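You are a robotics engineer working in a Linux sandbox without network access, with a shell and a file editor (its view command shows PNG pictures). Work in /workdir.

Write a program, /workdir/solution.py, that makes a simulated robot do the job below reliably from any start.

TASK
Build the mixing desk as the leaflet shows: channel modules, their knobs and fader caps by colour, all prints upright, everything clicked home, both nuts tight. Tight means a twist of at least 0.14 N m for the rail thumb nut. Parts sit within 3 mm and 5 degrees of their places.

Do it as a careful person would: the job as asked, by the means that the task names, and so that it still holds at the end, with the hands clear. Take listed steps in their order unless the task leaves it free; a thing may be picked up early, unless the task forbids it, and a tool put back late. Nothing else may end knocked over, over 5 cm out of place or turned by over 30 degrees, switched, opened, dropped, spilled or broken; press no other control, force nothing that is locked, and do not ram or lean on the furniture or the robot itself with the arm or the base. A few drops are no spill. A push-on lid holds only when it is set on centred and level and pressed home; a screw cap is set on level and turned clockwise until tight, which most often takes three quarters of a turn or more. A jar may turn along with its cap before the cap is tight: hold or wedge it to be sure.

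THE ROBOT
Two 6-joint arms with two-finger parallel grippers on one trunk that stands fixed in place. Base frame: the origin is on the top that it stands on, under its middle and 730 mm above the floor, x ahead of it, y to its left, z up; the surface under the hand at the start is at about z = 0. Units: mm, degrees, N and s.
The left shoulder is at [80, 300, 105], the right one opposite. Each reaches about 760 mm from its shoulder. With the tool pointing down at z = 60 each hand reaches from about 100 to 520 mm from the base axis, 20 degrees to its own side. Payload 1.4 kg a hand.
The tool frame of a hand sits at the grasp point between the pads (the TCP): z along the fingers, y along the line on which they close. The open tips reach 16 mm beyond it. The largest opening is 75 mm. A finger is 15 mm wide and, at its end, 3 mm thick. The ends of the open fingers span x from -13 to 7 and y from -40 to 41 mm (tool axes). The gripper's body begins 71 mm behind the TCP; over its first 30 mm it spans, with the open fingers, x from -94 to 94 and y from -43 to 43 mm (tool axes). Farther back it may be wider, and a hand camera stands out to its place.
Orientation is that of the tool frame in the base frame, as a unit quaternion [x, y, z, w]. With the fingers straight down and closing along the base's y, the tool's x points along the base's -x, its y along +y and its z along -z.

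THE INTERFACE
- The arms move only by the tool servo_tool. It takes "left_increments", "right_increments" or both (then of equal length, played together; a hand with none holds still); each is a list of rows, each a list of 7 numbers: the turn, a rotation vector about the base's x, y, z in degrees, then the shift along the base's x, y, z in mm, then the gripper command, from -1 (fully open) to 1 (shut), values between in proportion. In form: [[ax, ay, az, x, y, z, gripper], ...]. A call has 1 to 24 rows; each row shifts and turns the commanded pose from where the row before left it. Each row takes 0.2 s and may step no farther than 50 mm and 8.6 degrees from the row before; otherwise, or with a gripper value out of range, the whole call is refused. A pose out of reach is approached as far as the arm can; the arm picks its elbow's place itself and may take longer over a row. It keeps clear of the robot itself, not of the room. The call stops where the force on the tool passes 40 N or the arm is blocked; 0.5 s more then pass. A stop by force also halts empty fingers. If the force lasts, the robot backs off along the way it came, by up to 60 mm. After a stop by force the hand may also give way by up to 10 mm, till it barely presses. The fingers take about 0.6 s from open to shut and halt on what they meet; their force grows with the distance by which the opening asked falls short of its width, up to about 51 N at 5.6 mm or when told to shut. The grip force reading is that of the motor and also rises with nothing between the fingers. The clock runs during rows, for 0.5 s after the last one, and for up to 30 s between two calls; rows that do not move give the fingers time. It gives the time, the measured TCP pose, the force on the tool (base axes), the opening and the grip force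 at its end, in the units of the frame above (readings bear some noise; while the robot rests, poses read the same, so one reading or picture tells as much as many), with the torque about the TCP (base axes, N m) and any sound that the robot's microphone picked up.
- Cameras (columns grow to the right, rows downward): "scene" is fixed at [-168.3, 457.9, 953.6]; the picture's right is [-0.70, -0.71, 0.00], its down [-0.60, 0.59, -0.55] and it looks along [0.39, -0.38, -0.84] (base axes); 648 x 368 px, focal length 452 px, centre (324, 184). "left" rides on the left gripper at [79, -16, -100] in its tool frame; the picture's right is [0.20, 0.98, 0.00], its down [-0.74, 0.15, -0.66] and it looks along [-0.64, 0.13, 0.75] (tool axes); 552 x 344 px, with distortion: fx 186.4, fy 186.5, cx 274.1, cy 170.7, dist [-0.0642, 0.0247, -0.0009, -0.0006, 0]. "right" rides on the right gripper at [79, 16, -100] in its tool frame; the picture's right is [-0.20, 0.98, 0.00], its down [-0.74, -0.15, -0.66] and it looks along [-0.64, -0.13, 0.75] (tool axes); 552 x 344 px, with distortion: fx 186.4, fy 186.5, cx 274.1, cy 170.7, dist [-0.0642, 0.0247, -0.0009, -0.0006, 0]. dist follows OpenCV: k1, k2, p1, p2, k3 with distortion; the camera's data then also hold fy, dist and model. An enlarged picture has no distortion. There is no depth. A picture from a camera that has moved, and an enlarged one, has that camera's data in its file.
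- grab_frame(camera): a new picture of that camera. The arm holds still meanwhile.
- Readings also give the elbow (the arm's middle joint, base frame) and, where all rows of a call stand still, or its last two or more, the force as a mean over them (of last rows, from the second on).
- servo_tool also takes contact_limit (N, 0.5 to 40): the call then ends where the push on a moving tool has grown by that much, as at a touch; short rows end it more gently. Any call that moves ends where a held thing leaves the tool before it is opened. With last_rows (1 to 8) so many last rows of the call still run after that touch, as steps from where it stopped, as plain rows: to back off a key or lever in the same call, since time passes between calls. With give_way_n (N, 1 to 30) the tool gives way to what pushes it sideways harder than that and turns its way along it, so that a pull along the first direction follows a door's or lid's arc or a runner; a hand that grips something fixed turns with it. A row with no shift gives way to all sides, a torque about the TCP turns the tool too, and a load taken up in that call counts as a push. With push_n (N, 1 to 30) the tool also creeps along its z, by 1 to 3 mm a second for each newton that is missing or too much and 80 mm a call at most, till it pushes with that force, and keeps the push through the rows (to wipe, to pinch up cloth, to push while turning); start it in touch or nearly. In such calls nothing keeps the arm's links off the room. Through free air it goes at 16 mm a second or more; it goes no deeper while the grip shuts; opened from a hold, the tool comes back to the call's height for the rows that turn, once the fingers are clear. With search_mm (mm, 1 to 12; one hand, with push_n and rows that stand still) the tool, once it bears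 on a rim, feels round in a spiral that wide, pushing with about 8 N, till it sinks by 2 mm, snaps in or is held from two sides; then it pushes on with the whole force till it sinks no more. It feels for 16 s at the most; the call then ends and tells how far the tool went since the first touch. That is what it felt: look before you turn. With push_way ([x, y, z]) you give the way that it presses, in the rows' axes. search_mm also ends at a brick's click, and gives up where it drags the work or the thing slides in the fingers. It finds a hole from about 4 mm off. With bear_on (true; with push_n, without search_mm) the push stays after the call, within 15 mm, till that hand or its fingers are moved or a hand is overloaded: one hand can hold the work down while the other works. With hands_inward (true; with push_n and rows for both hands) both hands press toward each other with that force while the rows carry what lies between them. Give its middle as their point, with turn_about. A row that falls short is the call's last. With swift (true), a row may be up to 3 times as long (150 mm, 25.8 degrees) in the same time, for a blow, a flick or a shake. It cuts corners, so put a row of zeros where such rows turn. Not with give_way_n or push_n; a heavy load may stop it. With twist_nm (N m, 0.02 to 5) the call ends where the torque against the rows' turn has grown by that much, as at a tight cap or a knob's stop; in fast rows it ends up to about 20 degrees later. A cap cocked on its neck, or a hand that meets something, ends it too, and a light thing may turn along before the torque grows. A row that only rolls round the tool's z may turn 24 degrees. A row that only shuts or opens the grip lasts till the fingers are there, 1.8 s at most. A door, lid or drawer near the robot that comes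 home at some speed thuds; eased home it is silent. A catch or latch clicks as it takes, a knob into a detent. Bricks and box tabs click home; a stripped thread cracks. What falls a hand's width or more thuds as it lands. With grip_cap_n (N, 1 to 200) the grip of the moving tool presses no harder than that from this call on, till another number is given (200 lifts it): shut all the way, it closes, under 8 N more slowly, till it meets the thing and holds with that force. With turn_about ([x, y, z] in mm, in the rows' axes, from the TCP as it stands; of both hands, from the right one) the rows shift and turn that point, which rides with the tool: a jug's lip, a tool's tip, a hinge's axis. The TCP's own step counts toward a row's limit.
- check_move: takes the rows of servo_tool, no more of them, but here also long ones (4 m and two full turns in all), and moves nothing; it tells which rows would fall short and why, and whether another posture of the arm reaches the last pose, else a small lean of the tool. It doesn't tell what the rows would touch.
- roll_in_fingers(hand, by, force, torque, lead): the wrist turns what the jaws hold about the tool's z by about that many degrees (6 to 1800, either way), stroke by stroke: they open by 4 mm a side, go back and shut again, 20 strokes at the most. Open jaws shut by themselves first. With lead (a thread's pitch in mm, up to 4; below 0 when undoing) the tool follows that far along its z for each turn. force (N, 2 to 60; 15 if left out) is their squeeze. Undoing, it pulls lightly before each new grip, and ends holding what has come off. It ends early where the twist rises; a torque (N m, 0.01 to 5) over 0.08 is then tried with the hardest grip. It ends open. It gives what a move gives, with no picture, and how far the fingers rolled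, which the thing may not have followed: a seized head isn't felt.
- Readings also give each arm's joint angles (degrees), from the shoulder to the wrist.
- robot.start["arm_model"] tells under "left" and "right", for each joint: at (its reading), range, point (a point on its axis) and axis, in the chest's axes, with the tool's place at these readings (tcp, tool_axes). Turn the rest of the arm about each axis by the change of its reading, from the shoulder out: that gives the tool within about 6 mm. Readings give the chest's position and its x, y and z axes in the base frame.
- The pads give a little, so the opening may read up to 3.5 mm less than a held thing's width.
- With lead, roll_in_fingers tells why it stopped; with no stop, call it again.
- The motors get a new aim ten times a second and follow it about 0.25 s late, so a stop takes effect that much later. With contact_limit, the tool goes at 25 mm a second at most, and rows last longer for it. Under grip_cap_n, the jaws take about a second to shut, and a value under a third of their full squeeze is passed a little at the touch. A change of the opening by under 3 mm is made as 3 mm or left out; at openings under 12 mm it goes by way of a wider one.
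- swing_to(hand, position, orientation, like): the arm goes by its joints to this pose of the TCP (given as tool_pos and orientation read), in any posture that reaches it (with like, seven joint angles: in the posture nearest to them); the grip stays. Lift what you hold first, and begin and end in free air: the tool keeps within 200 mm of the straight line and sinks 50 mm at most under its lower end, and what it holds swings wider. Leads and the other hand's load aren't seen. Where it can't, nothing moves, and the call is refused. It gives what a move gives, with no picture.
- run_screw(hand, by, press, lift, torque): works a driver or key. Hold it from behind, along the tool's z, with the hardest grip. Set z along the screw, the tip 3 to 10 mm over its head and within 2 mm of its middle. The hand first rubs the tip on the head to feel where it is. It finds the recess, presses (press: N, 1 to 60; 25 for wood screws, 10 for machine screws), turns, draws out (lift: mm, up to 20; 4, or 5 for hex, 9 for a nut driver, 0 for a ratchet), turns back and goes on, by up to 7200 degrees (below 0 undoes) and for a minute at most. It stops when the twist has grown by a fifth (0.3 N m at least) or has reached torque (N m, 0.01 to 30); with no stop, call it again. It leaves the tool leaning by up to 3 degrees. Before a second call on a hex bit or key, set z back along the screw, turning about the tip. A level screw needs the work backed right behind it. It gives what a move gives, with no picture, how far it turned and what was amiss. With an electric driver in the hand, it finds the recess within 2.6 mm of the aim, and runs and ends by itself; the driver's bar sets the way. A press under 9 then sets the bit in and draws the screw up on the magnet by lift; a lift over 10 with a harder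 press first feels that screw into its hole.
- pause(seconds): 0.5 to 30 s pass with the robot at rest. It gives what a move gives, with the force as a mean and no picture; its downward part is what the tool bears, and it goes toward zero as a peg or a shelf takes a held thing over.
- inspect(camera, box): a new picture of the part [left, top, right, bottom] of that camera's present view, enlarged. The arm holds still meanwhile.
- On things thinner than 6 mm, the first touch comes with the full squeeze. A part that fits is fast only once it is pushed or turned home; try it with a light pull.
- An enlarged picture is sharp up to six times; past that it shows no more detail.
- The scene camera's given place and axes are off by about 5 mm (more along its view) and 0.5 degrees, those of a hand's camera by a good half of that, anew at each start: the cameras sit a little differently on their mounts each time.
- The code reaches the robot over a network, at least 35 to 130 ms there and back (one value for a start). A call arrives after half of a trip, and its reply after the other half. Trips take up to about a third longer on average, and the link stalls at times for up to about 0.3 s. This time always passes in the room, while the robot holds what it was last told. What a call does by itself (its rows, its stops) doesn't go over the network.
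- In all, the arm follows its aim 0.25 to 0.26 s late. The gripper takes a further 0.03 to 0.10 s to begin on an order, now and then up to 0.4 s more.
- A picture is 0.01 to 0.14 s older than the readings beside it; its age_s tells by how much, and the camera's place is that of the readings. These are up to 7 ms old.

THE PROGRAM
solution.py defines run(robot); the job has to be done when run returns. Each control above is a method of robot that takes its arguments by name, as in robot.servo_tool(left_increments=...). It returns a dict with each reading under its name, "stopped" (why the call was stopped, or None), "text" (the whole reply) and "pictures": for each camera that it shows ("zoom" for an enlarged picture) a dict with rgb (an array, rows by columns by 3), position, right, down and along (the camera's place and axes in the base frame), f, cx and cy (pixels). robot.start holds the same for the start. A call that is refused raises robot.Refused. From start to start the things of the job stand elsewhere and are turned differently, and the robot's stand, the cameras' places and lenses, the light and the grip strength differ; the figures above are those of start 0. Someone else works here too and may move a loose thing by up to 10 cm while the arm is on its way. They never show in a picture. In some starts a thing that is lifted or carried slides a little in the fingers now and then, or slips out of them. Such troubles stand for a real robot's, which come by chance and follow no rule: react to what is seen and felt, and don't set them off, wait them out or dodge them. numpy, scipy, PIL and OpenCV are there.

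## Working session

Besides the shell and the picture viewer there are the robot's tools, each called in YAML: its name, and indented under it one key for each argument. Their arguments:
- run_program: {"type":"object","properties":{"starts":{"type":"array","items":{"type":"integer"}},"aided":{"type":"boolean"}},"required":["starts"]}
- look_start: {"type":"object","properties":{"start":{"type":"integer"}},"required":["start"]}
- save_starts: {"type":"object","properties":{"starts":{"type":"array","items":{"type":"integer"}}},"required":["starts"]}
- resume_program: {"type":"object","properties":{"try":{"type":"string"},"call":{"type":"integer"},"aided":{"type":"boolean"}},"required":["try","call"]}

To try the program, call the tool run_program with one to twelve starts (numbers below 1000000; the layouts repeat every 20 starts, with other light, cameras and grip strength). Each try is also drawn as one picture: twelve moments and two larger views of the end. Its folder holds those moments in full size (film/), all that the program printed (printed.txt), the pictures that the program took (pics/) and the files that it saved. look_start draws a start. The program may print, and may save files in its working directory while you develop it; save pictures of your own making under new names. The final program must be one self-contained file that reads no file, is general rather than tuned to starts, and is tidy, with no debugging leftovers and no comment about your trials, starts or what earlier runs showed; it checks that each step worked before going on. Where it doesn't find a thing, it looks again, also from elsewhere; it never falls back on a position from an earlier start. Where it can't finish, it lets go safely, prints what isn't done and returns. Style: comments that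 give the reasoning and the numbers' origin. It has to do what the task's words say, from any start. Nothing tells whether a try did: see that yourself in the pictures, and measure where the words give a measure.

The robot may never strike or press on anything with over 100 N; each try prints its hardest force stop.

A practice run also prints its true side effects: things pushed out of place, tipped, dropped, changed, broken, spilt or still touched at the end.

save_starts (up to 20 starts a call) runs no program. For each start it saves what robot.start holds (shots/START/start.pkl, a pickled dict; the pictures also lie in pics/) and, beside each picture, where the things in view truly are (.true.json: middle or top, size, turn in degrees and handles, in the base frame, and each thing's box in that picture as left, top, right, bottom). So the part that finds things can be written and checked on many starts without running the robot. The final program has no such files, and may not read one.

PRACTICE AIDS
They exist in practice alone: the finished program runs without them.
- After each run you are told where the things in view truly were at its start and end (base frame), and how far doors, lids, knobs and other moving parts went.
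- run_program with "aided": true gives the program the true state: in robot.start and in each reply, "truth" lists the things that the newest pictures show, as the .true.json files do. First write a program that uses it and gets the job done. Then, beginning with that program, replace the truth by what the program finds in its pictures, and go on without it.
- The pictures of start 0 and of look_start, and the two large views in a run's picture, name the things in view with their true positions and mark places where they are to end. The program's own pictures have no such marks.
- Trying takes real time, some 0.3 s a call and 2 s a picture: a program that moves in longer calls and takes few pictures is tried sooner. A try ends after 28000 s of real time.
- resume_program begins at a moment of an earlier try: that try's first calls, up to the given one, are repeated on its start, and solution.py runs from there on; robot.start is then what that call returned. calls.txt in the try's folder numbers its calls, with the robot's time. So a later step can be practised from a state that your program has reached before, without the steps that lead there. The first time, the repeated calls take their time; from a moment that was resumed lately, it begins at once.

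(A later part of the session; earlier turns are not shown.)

```bash
cd /workdir; ls; wc -l src/*; cat src/55_blobs.py
```

```text
bak_025
bak_026
bak_027
bak_028
bak_030
bak_031
bak_032
bak_037
dev
header.txt
old
pics
runs
shots
solution.py
src
start0
tools
view
   226 src/10_geometry.py
   161 src/20_shapes.py
   276 src/30_vision.py
    74 src/35_room.py
   370 src/40_arm.py
   298 src/45_parts.py
   254 src/50_bench.py
   226 src/55_blobs.py
   271 src/60_planner.py
   455 src/70_job.py
  2611 total


# --------------------------------------------------------------------------
# Searching for parts
# --------------------------------------------------------------------------

# middle: a point at the height of the board that lines up with it; way: its long axis.
Blob = namedtuple("Blob", "tone middle way radius")
# One search after another: how far round the likeliest place, and whether it is thorough.
SEARCHES = ((160, False), (160, True), (2000, True))


def blobs(view, wanted, thorough):
    """Patches of paint, then clusters of edges, that no known thing explains.

    wanted tells which points of the table are of interest. A thorough search
    also looks at what lies on top of known things.
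    """
    rows, columns = np.indices(view.size[::-1])
    ground = at_height(view.eye, view.rays(np.c_[columns.ravel(), rows.ravel()]), BOARD)
    ground = ground.reshape(view.rgb.shape)
    free, lines = wanted(ground), np.zeros(ground.shape[:2], np.uint8)
    for shape, T in view.blockers:
        if shape is FURNITURE or thorough and shape.marks:
            edges = view.edges(shape, T)
            half = edges.across[:, ::-1] * (1, -1) * (norm(edges.gain) * edges.length / 2)[:, None]
            ends = np.stack([edges.pixel - half, edges.pixel + half], 1)
            cv2.polylines(lines, np.rint(ends).astype(np.int32), False, 1, 7)
        else:
            # The robot's own parts are modelled more roughly than the kit.
            margin = disc(3 if shape.marks else 9)
            free &= cv2.dilate(view.covered((s, T) for s in shape.solids), margin) == 0
    masks = {tone: mask & free for tone, mask in view.tones.items()}
    for tone, hue in PAINTS.items():
        known = [(s, T) for shape, T in view.blockers for s in shape.solids if s.hue @ hue > 0.99]
        masks[tone] &= cv2.dilate(view.covered(known), disc(2)) == 0
    change = np.stack([cv2.Sobel(view.rgb, -1, k, 1 - k) / 8 for k in (0, 1)], -1)
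    strength = norm(change).max(-1) / (cv2.blur(view.rgb.mean(-1), (7, 7)) + 20)
    masks[None] = (strength > 1.2 * CLEAR_EDGE) & free & (lines == 0)
    found = []
    # Known edges may cut a part into pieces, so a thorough search also joins them more widely.
    for tone, reach in [*((tone, 2 if tone else 4) for tone in masks), *[(None, 10)] * thorough]:
        mask = cv2.morphologyEx(masks[tone].view(np.uint8), cv2.MORPH_CLOSE, disc(reach))
        count, labels = cv2.connectedComponents(cv2.morphologyEx(mask, cv2.MORPH_OPEN, disc(1)))
        for label in range(1, count):
            points = ground[labels == label][:, :2].astype(np.float32)
            middle, sides, angle = cv2.minAreaRect(points)
            if len(points) >= 15 and min(sides) > 5 and max(sides) > 9:
                found.append(Blob(tone, np.r_[middle, BOARD], angle + 90 * (sides[1] > sides[0]),
                                  np.hypot(*sides) / 2))
    return found


def could_be(part, blob):
    """Whether paint and size allow it. Seen from above, a knob shows hardly any paint."""
    size = blob.radius / part.shape.radius
    if blob.tone:
        return blob.tone == part.tone and 0.35 < size < 2.2
    return ((part.tone not in TONES or isinstance(part, Knob))
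            and (0.15 if part.long else 0.5) < size < 2.5)


def guesses(part, blob, view, floor, turns):
    """Poses in which the part, in one of these turns from upright, would make that blob."""
    axis = np.ptp(part.shape.corners, axis=0).argmax()
    ray, poses = unit(blob.middle - view.eye), []
    # Only a piece of a long part may have shown.
    slack = max(part.shape.radius - 15 - blob.radius, 0) * part.long
    shifts = np.linspace(-slack, slack, 1 + 2 * int(slack / 20 + 0.7)) * (slack > 6)
    for lie in turns:
        for yaw in range(0, 360, 180 if part.long else 30):
            R = turn(Z, blob.way - 90 * axis + yaw) @ lie
            if all(abs(R - seen @ part.same).max((1, 2)).min() > 0.2 for seen in poses):
                poses.append(R)
    for R, shift in itertools.product(poses, shifts):
        rise = apply(part.lying(R, np.zeros(3)), part.shape.centre)[2]
        # Near the board's edge it may lie on either level.
        for ground in {floor.ground(view.eye + 7 * aside, ray, rise) for aside in (X, Y, -X, -Y)}:
            middle = at_height(view.eye, ray, ground + rise) + shift * turn(Z, blob.way)[:3, 0]
            yield part.lying(R, np.r_[middle[:2], ground])


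def propped(part, blob, view, floor):
    """Poses in which the part leans on something. The outline of a long one does not tell
    by how much, but what it lies across does."""
    if not part.long:
        return guesses(part, blob, view, floor, [turn(axis, angle) for axis in (X, Y)
                                                 for angle in range(30, 360, 30)])
    axis = np.eye(3)[np.ptp(part.shape.corners, axis=0).argmax()]
    rolled = guesses(part, blob, view, floor, turn(axis, np.arange(0, 360, 45)))
    return [part.settled(T, view.eye, floor) for T in rolled]


def best_fit(part, view, poses):
    """Search roughly from each pose, then fit from the four that promise most."""
    spread, rough = leeway(1.5 + 130 / part.shape.radius, 2.5 + part.shape.radius / 16), []
    for T in poses:
        edges, pivot = view.edges(part.shape, T), apply(T, part.shape.centre)
        if len(edges.pixel) >= 12:
            z, share = search(view, edges, pivot, spread)
            promise = (share - 0.2) * edges.weight @ edges.length
            rough.append((promise, nudge(spread @ z, pivot) @ T))
    rough.sort(key=lambda guess: -guess[0])
    fits = [part.marked_down(view, fit([(part.shape, T)], view, spread / 2)) for _, T in rough[:4]]
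    return max(fits, key=merit, default=None)


def recognise(view, blob, parts, floor, thorough):
    """The part that explains the blob best, with its fit. Upright is tried first, then the
    other ways to lie, and for painted parts or in a thorough search also leaning ones."""
    stages = (lambda part: guesses(part, blob, view, floor, part.rests[:not part.slender]),
              lambda part: guesses(part, blob, view, floor, part.rests[1:]),
              lambda part: propped(part, blob, view, floor)
              if thorough or blob.tone and not part.long else [])
    found = []
    for stage in stages:
        for part in {id(p.shape): p for p in parts[::-1] if could_be(p, blob)}.values():
            best = best_fit(part, view, stage(part))
            if (best and part.credible(view, best, 0.7) and part.wears_its_tone(view, best.T)
                    and weakest_side(view, part.shape, best.T) > 0.42):
                found.append((merit(best), part, best))
        if any(best.score > part.least_score + 0.1 for _, part, best in found):
            break
    return max(found, key=lambda entry: entry[0], default=(0, None, None))[1:]


class Scout(Bench):
    """Finds the loose parts."""

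    def missing(self):
        return [part for part in self.parts if part.T is None]

    def identify(self, arm, view, thorough):
        """Enlarge all that a wide view does not explain and try the missing parts on it.
        Only a thorough search looks on top of things, or for a slender part out of its holder."""
        def enlarged(point, radius):
            return arm.look(self.things(), point, radius + 15)

        for part in self.missing():
            if part.holder is not None and view.shows_well(place(part.holder)[None] + 20 * Z)[0]:
                zoom = enlarged(apply(part.holder, part.shape.centre), part.shape.radius)
                self.note(arm, part, zoom, fit([(part.shape, part.holder)], zoom, leeway(1, 1.5)),
                          view)
        floor = Room(self.placed(), self.floor) if thorough else self.floor
        for blob in blobs(view, self.in_reach, thorough):
            parts = [p for p in self.missing() if could_be(p, blob) and (thorough or not p.slender)]
            ray = unit(blob.middle - view.eye)
            middle = at_height(view.eye, ray, floor.ground(view.eye, ray, 8) + 8)
            if (view.hidden(middle[None])[0] or norm(middle - view.eye) > 450
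                    or middle[2] > 0 and not thorough):
                continue
            picture = view
            part, found = recognise(view, blob, [p for p in parts if p.long], floor, thorough)
            short = [p for p in parts if not p.long]
            if short and not part:
                picture = enlarged(middle, max(blob.radius, *(p.shape.radius for p in short)))
                part, found = recognise(picture, blob, short, floor, thorough)
            if part:
                self.note(arm, part, picture, found, view)

    def note(self, arm, part, picture, found, view):
        """Take down a part found in a picture, and strike it off the wide view."""
        if part.credible(picture, found, 0.7):
            part.adopt(picture, found, self.floor)
        if part.T is not None and (picture is view or not picture.inside(
                picture.project(apply(part.T, part.shape.corners))).all()):
            self.inspect(arm, part)
        if part.T is not None and self.clashes(part):
            part.forget()
        if part.T is not None:
            view.blockers.append((part.shape, part.T))

    def clashes(self, part):
        """Whether a sighting would put it well inside another thing."""
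        points = apply(part.T, part.skin)
        return any((shape.gaps(apply(inv(T), points)) < -4).mean() > 0.15
                   for shape, T in [(DESK, self.desk), *self.placed(but=part)])

    def survey(self, wanted, centre, size, searches=SEARCHES):
        """Search about a rectangle till the wanted parts are found."""
        def found():
            # A false sighting would keep the true part from being looked for, or hide another.
            for part in self.parts:
                self.confirm(part)
            return set(wanted).isdisjoint(self.missing())

        for margin, thorough in searches:
            for arm, view in self.sweep(centre, size, margin):
                self.identify(arm, view, thorough)
                if set(wanted).isdisjoint(self.missing()) and found():
                    return
            if found():
                return

    def inspect(self, arm, part):
        """Look at a part from where the arm is; forget its place if it is not there."""
        view = arm.look(self.things(but=part), part.middle, part.shape.radius + 12)
        if not part.study(view, self.floor):
            part.forget()
        return part.T is not None

    def confirm(self, part, views=0):
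        """Look at a loose part from so many new sides, and on till it is sure."""
        def elsewhere(q, eyes):
            aside = eyes - part.middle
            apart = [angle_between(aside[:, :2], bearing) for bearing in part.bearings]
            return ((angle_between(aside, Z) - 45) / 12) ** 2 - np.min(apart or [0], 0) / 25

        while part.T is not None and not part.seated and (views > 0 or not part.sure):
            arm, views = self.visit(part.middle, elsewhere, 220, but=part), views - 1
            part.bearings.append(place(arm.camera(arm.q))[:2] - part.middle[:2] if arm else X[:2])
            if arm:
                self.inspect(arm, part)

    def find(self, part):
        """Know where a part is and which way round."""
        self.confirm(part)
        if part.T is None:
            self.survey([part], part.last_seen, (100, 100))
        if part.T is None:
            # It may have been taken for another part of its colour.
            for other in self.parts:
                if other.tone == part.tone and not other.seated:
                    other.forget()
            part.lost += 1
            raise Setback("it is not to be found")
```

```bash
cd /workdir; cat src/70_job.py
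```

```text
# --------------------------------------------------------------------------
# Picking, fitting and putting down
# --------------------------------------------------------------------------

# How far a part may sit off its expected place in the fingers (tool axes): as it is
# taken, and once that has been seen.
SNUG, FIRM = leeway((1, 2, 1), (1, 0.8, 1)), leeway(0.3, 0.15)
# PROBE gets a part past the chamfer of its hole. PULL is well short of the desk's weight.
PROBE, PULL = 12.0, 12.0
# A part is lined up this far above its seat's rim.
HOVER = 3.0
# How often a part is set on before it is put down and taken anew.
TRIES = 8
# The twist (N m) to give a nut. The job asks for 0.14, friction adds up to 0.1 to the
# reading, and the fingers would slip at 0.5. It grows by 0.04 in a step of a stroke.
WRENCH, STROKE_STEP = 0.3, 12
# How often a part is taken up, or the whole table searched for it, before giving up.
GOES, HUNTS = 20, 4


def likeliest(misses):
    """How far off its place in the pictures a hole most likely is, given where it is not.

    The pictures may err by 1.2 mm, and a hole catches what comes about as near.
    """
    holes = 1.2 * CHANCE[:, :2]

    def caught(points):
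        return np.exp(-(norm(holes[:, None] - points) / 1.2) ** 2)

    odds = np.prod(1 - 0.9 * caught(misses), axis=1)
    return holes[(odds @ caught(holes)).argmax()]


class Job(Planner):
    """Builds the desk. While a part is held, self.arm is the arm that holds it."""

    def __init__(self, robot):
        super().__init__(robot, kit())
        self.arm = self.width = self.held = self.doubt = self.clicks = self.lifted = None

    def pick(self, part, whim):
        """Look at the part from just above, since it may have been moved, and take it."""
        for _ in range(3):
            plan, before = self.choose(part, whim), part.T
            if not np.isfinite(plan.cost):
                self.drag(part)
                raise Setback("no hand could get round it, so it has been dragged aside")
            arm, tool = plan.arm, plan.tool
            arm.span = open_for(plan.width + plan.room)
            self.go(arm, arm.joints(backed(tool, way_out(part, inv(before) @ tool))))
            if not self.inspect(arm, part):
                raise Setback("it is no longer where it was")
            step = step_of(part.T @ inv(before), part.middle)
            if norm(step[:3]) < 6 and norm(step[3:]) < 9:
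                break
        else:
            raise Setback("its place stays unclear")
        tool = part.T @ inv(before) @ tool
        self.reach(arm, tool, way_out(part, inv(part.T) @ tool))
        # The fingers will push the part to their middle and turn it square to them.
        taken = inv(arm.tool) @ part.T
        self.held = plan.skew @ at(0, place(inv(tool) @ part.T)[1] - place(taken)[1], 0) @ taken
        self.arm, self.width, self.clicks, self.lifted = arm, plan.width, arm.clicks, False
        self.doubt = (SNUG * (3 if plan.room else 1)) ** 2
        arm.grip(0)
        self.check_grip()
        self.lifted = True
        arm.lower(-part.lift)
        self.look_at_load(part)
        return plan.direct

    def drag(self, part):
        """Lay the shut fingertips on the part and draw it along, pressing lightly."""
        arm, tool, move = self.haul(part)
        arm.span = 0
        self.go(arm, arm.joints(at(0, 0, BACK) @ tool))
        part.forget()
        arm.settle(tool, 2.0)
        start = place(arm.tool)
        for _ in range(40):
            gone = place(arm.tool) - start
            if gone @ unit(move) > norm(move) or gone[2] < -20 or norm(arm.force[:2]) > PULL:
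                break
            # Upwards the arm gives by a millimetre to some 4 N.
            rise = np.clip((arm.force[2] - TOUCH - 2) / 4, -2, 2)
            arm.glide(at(6 * unit(move) * (arm.force[2] > TOUCH - 1) + rise * Z) @ arm.tool)
        arm.relax()
        arm.lower(-BACK)
        arm.span = WIDEST

    def reach(self, arm, tool, distance):
        """Come in along the fingers, lined up before their tips pass the part."""
        arm.settle(backed(tool, distance - 3), 2.0)
        arm.glide(backed(tool, UNEVEN))
        arm.settle(tool, 1.2)

    def check_grip(self):
        # The pads give, so that the opening reads up to 3.5 mm less than the width.
        if not -4 < self.arm.opening - self.width < 2.5:
            raise Setback("it is not between the fingers as it should be")

    def fit_load(self, part, view):
        """Fits of the held part: about where it was in the fingers, and as if it had slid.

        A picture cannot tell a slide along its line of sight from a small part's blur,
        so slides are taken to go mostly downwards, and to stay between the pads.
        """
        self.check_grip()
        tool, aside = self.arm.tool, part.shape.radius / 10
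        axes = np.kron(np.eye(2), tool[:3, :3])
        down = part.slip * np.r_[0, 0, 0, tool[2, :3] * (X + Z)]
        sliding = leeway((2, 10, 2), (aside, 0.8, aside)) ** 2 + np.outer(down, down)
        fits = [fit([(part.shape, tool @ self.held)], view, axes @ np.linalg.cholesky(doubt))
                for doubt in (self.doubt + FIRM ** 2, sliding)]
        return [found._replace(T=inv(tool) @ found.T, covariance=axes.T @ found.covariance @ axes)
                for found in fits]

    def look_at_load(self, part):
        """See from close by how the part sits in the fingers."""
        arm = self.arm
        view = arm.look(self.things(but=part), apply(arm.tool @ self.held, part.shape.centre),
                        part.shape.radius + 15)
        firm, slid = self.fit_load(part, view)
        found = slid if slid.score > firm.score + 0.1 and merit(slid) > merit(firm) else firm
        if found.score < part.least_score - 0.15:
            raise Setback("it is not to be seen between the fingers")
        self.held, self.doubt = found.T, found.covariance
        arm.load = balls(apply(self.held, part.skin[::3]), 2)

    def look_at_desk(self, arm, view):
        """Fit the desk. Where it shows poorly, the calibration has to do."""
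        near, far = (self.fit_desk(view, spread) for spread in (arm.spread(), leeway(1.5, 5)))
        desk = far if far.score > max(near.score + 0.05, 0.6) else near
        if desk.score > 0.4:
            return desk
        # Chance alone meets up to a third of the edges.
        if desk.score < 0.33 and desk.length > 600:
            raise Setback("the desk is not where it was")
        return desk._replace(T=HERE, information=np.zeros((6, 6)))

    def locate(self, part):
        """Where the held part is on the desk. The picture that shows the desk is too coarse
        for a knob or cap over its own colour, so it is only asked whether the part has slid."""
        arm = self.arm
        view = arm.look([], apply(arm.tool @ self.held, part.shape.centre), 75)
        firm, slid = self.fit_load(part, view)
        if firm.score < max(slid.score - 0.08, part.least_score - 0.15):
            self.look_at_load(part)
        part.T = arm.tool @ self.held
        arm.anchor(view, self.look_at_desk(arm, view))
        return arm.tool @ self.held

    def set_on(self, part, seat):
        """Line the part up above a seat by pictures, then move it just past the rim.

        Each move errs by about 0.6 mm and the seats forgive about 1.4 mm, so
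        there is no use in lining up more finely than to a millimetre.
        """
        above = at(0, 0, part.entry + HOVER) @ seat
        for round_ in range(8):
            T = self.locate(part)
            if self.arm.force[2] > 2 * TOUCH:
                raise Setback("it meets something above its seat")
            off = apply(T, part.feet) - apply(above, part.feet)
            if (norm(off[:, :2]).max() < 0.9 + 0.05 * round_ and abs(off[:, 2] - 1).max() < 3
                    and angle_between(T[:3, 2], Z) < 1.5):
                break
            self.arm.glide(above @ inv(self.held), gain=0.9)
        self.arm.glide(at(0, 0, -HOVER - 2) @ above @ inv(self.held), gain=0.9)

    @property
    def clicked(self):
        return self.arm.clicks > self.clicks

    def touch(self, limit=TOUCH):
        """Go down in short steps till the part pushes back."""
        for _ in range(50):
            if self.clicked or self.arm.force[2] > limit:
                break
            self.arm.lower(min(1.5 + (limit - self.arm.force[2]) / 4, 5))

    def press(self, part, limit):
        """Press straight down over its feet, harder step by step, till it clicks. Friction
        may swallow a good deal of the force asked for, so it is the reading that counts."""
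        asked = max(self.arm.force[2], TOUCH)
        while not self.clicked and self.arm.force[2] < limit - 1.5 and asked < 1.5 * limit + 6:
            asked += np.clip(limit + 1 - self.arm.force[2], 2.5, 5)
            self.arm.bear(asked, apply(self.held, part.feet).mean(0))

    def draw_out(self, by):
        """Lift the part off or out of its seat, without pulling the desk along."""
        arm, goal = self.arm, at(0, 0, by) @ self.arm.tool
        arm.relax()
        for _ in range(int(by / 3) + 3):
            left = place(goal)[2] - place(arm.tool)[2]
            if left < 1.5:
                break
            arm.lower(-min(left, 6))
            if arm.force[2] < -PULL:
                arm.relax()
                raise Setback("it is stuck")

    def insert(self, part, seat):
        """Feel the part into its seat; a push fit is then pushed on till it clicks.

        A picture tells least along its line of sight. A part that seems to have sunk into
        the rim is nearer to the camera than it seems, so the aim moves on along that line.
        """
        arm, mouth = self.arm, at(0, 0, part.entry) @ seat
        sight = unit(apply(mouth, part.feet).mean(0) - place(arm.camera(arm.q)))
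        aim, misses, heights, jams = part.nearer * sight, np.zeros((0, 3)), [], 0
        while len(misses) < TRIES and jams < 2:
            self.set_on(part, at(aim) @ at(likeliest((misses - aim)[:, :2]), 0) @ seat)
            self.touch()
            self.press(part, min(PROBE, part.push))
            if self.clicked:
                return
            misses = np.vstack([misses, place(self.locate(part)) - place(mouth)])
            depth = aim[2] - misses[-1, 2]
            # On the rim it may seem up to 4 mm deep, by its chamfer and the picture's error.
            if depth > min(0.4 * (part.entry - part.thread), 4.5):
                self.press(part, part.push)
                if self.clicked or not part.push:
                    return
            if depth < 0.55 * part.entry:
                # Chamfers let it sink, so the higher of two touches counts. It is weighed
                # against the picture's distance by their variances, 0.4 and 4 mm squared.
                heights.append(misses[-1, 2])
                aim = sight * ((0.1 * part.nearer + sight[2] * max(heights[-2:]))
                               / (0.1 + sight[2] ** 2))
            else:
                jams += 1
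            self.draw_out(place(mouth)[2] + aim[2] + HOVER + 2 - place(arm.tool @ self.held)[2])
        raise Setback("it does not go in")

    def let_go(self, part):
        """Open and draw back along the fingers."""
        arm, part.T = self.arm, self.arm.tool @ self.held
        self.arm, arm.load = None, arm.load[:0]
        arm.grip(open_for(self.width))
        arm.glide(backed(arm.tool, way_out(part, inv(self.held))))

    def find_on_desk(self, arm, part):
        """Fit a part that should be in its seat, against the desk in the same picture."""
        view = arm.look([], part.middle, 75)
        desk = self.look_at_desk(arm, view)
        others = [(shape, desk.T @ T) for shape, T in self.things(but=part)]
        found = fit([(part.shape, desk.T @ part.T)], view.behind(others), leeway(2, 1.5))
        arm.anchor(view, desk)
        return found._replace(T=inv(desk.T) @ found.T)

    def near_seat(self, arm, part, rise=0):
        """Whether a picture shows it in its seat as the job asks, or up to a rise above it."""
        found = self.find_on_desk(arm, part)
        off = apply(found.T, part.shape.centre) - apply(part.seat, part.shape.centre)
        return (found.score > part.least_score - 0.15 and norm(off[:2]) < 2.5
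                and -3 < off[2] < 2 + rise and angle_between(found.T[:3, 2], Z) < 5)

    def seat(self, part, tool):
        arm, seat = self.arm, part.seat @ inv(part.goal) @ tool @ self.held
        self.go(arm, arm.joints(at(0, 0, part.lift - 3) @ tool), but=part)
        try:
            self.insert(part, seat)
        finally:
            # Only the click tells that a push fit is home; no picture is fine enough.
            part.seated = part.done = bool(part.push) and self.clicked
        arm.relax()
        self.let_go(part)
        part.T = at(0, 0, part.thread) @ seat
        if not (part.done or self.near_seat(arm, part, part.thread)):
            raise Setback("it does not sit in its seat")
        part.seated, part.done = True, not part.thread

    def put_down(self, part, tool):
        arm = self.arm
        self.go(arm, arm.joints(at(0, 0, part.lift) @ tool), but=part)
        arm.glide(at(0, 0, UNEVEN) @ tool)
        self.touch(TOUCH - 2)
        arm.relax()
        arm.lower(-1)
        self.let_go(part)
        part.forget(nearby=True)
        part.layovers += 1

    def carry(self, part, direct, whim=0):
        """Take the held part to its seat, or to a place where it can be held better."""
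        arm, hold = self.arm, inv(self.held)
        cost, tools = self.seating(arm, self.room(arm, but=part), part,
                                   Holds(hold[None], np.array([self.width]), None), reserve=0)
        if not (direct and np.isfinite(cost[0])):
            detour = self.layover(arm, part, hold, self.width, *self.outlook(part, 0))
            if detour.cost < cost[0] + whim:
                return self.put_down(part, detour.tool)
        if not np.isfinite(cost[0] + whim):
            raise Setback("there is no place to take it to")
        self.seat(part, tools[0])

    # The nuts

    def stroke(self, part):
        """The arm and the tool's poses for the longest easy clockwise turn of a nut."""
        holds = part.holds.T[part.holds.cost == 0]
        # Held at this height, the pads are on the knurl all the way down the thread.
        turns = turn(Z, np.arange(0, -360, -STROKE_STEP))
        tools = at(0, 0, 2.5) @ part.seat @ turns @ holds[:, None]
        offers = []
        for arm in self.arms:
            cost = self.posture_cost(arm, tools)
            able = np.isfinite(cost)
            cost[able] += self.crowding(arm, self.room(arm, but=part), tools[able],
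                                        np.full(able.sum(), part.holds.width[0]))
            way_in = self.posture_cost(arm, backed(tools, BACK))
            for hold, first in np.argwhere(np.isfinite(way_in)):
                run = np.roll(np.arange(cost.shape[1]), -first)
                run = run[:np.argmin(np.r_[cost[hold, run] < 4, False])]
                if len(run) > 3:
                    offers.append((len(run) - 2 * cost[hold, run].mean(), arm, tools[hold, run]))
        if not offers:
            raise Setback("no hand can turn it")
        return max(offers, key=lambda offer: offer[0])[1:]

    def wind(self, arm, path):
        """Turn through joint angles; from where the twist rises go on in short steps, reading
        it at rest. Returns whether it has reached WRENCH."""
        with contextlib.suppress(Setback):
            arm.play(path, swift=True, twist_nm=0.15)
        left = path[np.argmin(norm(path - arm.q)) + 1:]
        for q in left:
            if arm.torque[2] > WRENCH or norm(arm.force) > 20:
                break
            arm.play([q], rest=3, swift=True)
        return arm.torque[2] > WRENCH

    def tighten(self, part):
        """Run a nut down its thread stroke by stroke, till it is tight on the rail."""
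        arm, tools = self.stroke(part)
        opening = open_for(part.holds.width[0])
        arm.span = opening
        self.go(arm, arm.joints(backed(tools[0], BACK)))
        if not self.near_seat(arm, part, part.thread):
            part.seated = False
            raise Setback("it is not on its stud")
        self.reach(arm, tools[0], BACK)
        # Sinking by more than the pitch gives a light push, so that the thread takes.
        sunk = tools.copy()
        sunk[:, 2, 3] -= np.linspace(1, 2.5, len(tools))
        forth, back = arm.joints(sunk), arm.joints(tools[::-1])
        # The stop on twist goes by the first row's turn, which must not be a stray one.
        arm.play(back[-1:])
        tight = False
        # The thread is some seven turns long.
        for _ in range(10 * 360 // (STROKE_STEP * (len(tools) - 1))):
            arm.grip(0)
            tight = arm.opening > 15 and self.wind(arm, forth)
            arm.grip(opening)
            arm.play(back[np.argmin(norm(back - arm.q)):], swift=True)
            if tight:
                break
        arm.glide(backed(tools[0], BACK))
        part.T = part.seat if tight else part.T
        part.done = tight and self.near_seat(arm, part)
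        if not part.done:
            raise Setback("it does not come tight on the rail")

    # The whole job

    def rescue(self, part):
        """Get rid of what is held without dropping it: on a free spot if the arm can get
        there, else where it is."""
        arm = self.arm
        if arm.opening > 4 and self.lifted and not part.seated:
            with contextlib.suppress(Setback):
                self.draw_out(place(part.goal)[2] + part.lift - place(arm.tool @ self.held)[2])
                return self.carry(part, False, np.inf)
        stranded = self.arm and arm.opening > 4 and not part.seated
        with contextlib.suppress(Setback):
            if stranded:
                self.touch(TOUCH - 2)
        with contextlib.suppress(Setback):
            if self.arm:
                arm.relax()
                self.let_go(part)
        self.arm, arm.load = None, arm.load[:0]
        if stranded:
            part.suppose(part.T)
        elif not part.seated:
            part.forget()

    def recover(self, part):
        """After a setback: empty the hand, draw it back, and look whether the desk is still
        in its place."""
        if self.arm:
            self.rescue(part)
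        elif not part.seated:
            part.forget(nearby=True)
        for arm in self.arms:
            if not self.parked(arm) and place(arm.tool)[2] < 60:
                with contextlib.suppress(Setback):
                    arm.grip(max(arm.span, arm.opening + 6))
                    arm.glide(backed(arm.tool, 20))
        self.check_desk()

    def fit_part(self, part, whim):
        """One go at a part."""
        if not part.seated:
            self.find(part)
            if whim:
                # What seems to be in the way may have been moved, or misread.
                for near in [p for p in self.parts if p.T is not None and not p.seated
                             and norm(p.middle - part.middle) < 80]:
                    self.confirm(near, 1)
                self.find(part)
            self.carry(part, self.pick(part, whim))
        if part.seated and not part.done:
            self.tighten(part)

    def build(self):
        self.find_desk()
        for arm in self.arms:
            self.calibrate(arm)
        self.survey(self.parts, np.zeros(3), (300, 600), SEARCHES[:2])
        self.assemble()

    def assemble(self):
        for part in self.parts:
            setbacks = 0
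            for _ in range(GOES):
                if part.done or part.lost == HUNTS:
                    break
                try:
                    self.fit_part(part, 0.7 * max(setbacks - 1, 0))
                # A ValueError comes of a fit with too few edges to go by.
                except (Setback, ValueError) as why:
                    print(f"{part.name}: {why}")
                    setbacks += 1
                    self.recover(part)
            if not part.done:
                raise Setback(f"the {part.name} could not be fitted")
            self.furnish()


def run(robot):
    job = Job(robot)
    try:
        job.build()
    except Setback as why:
        print(f"Giving up: {why}")
    for arm in job.arms:
        with contextlib.suppress(Setback):
            job.park(arm)
    left = [part.name for part in job.parts if not part.done]
    print(f"Not done: {', '.join(left)}" if left else "The desk is built.")
```

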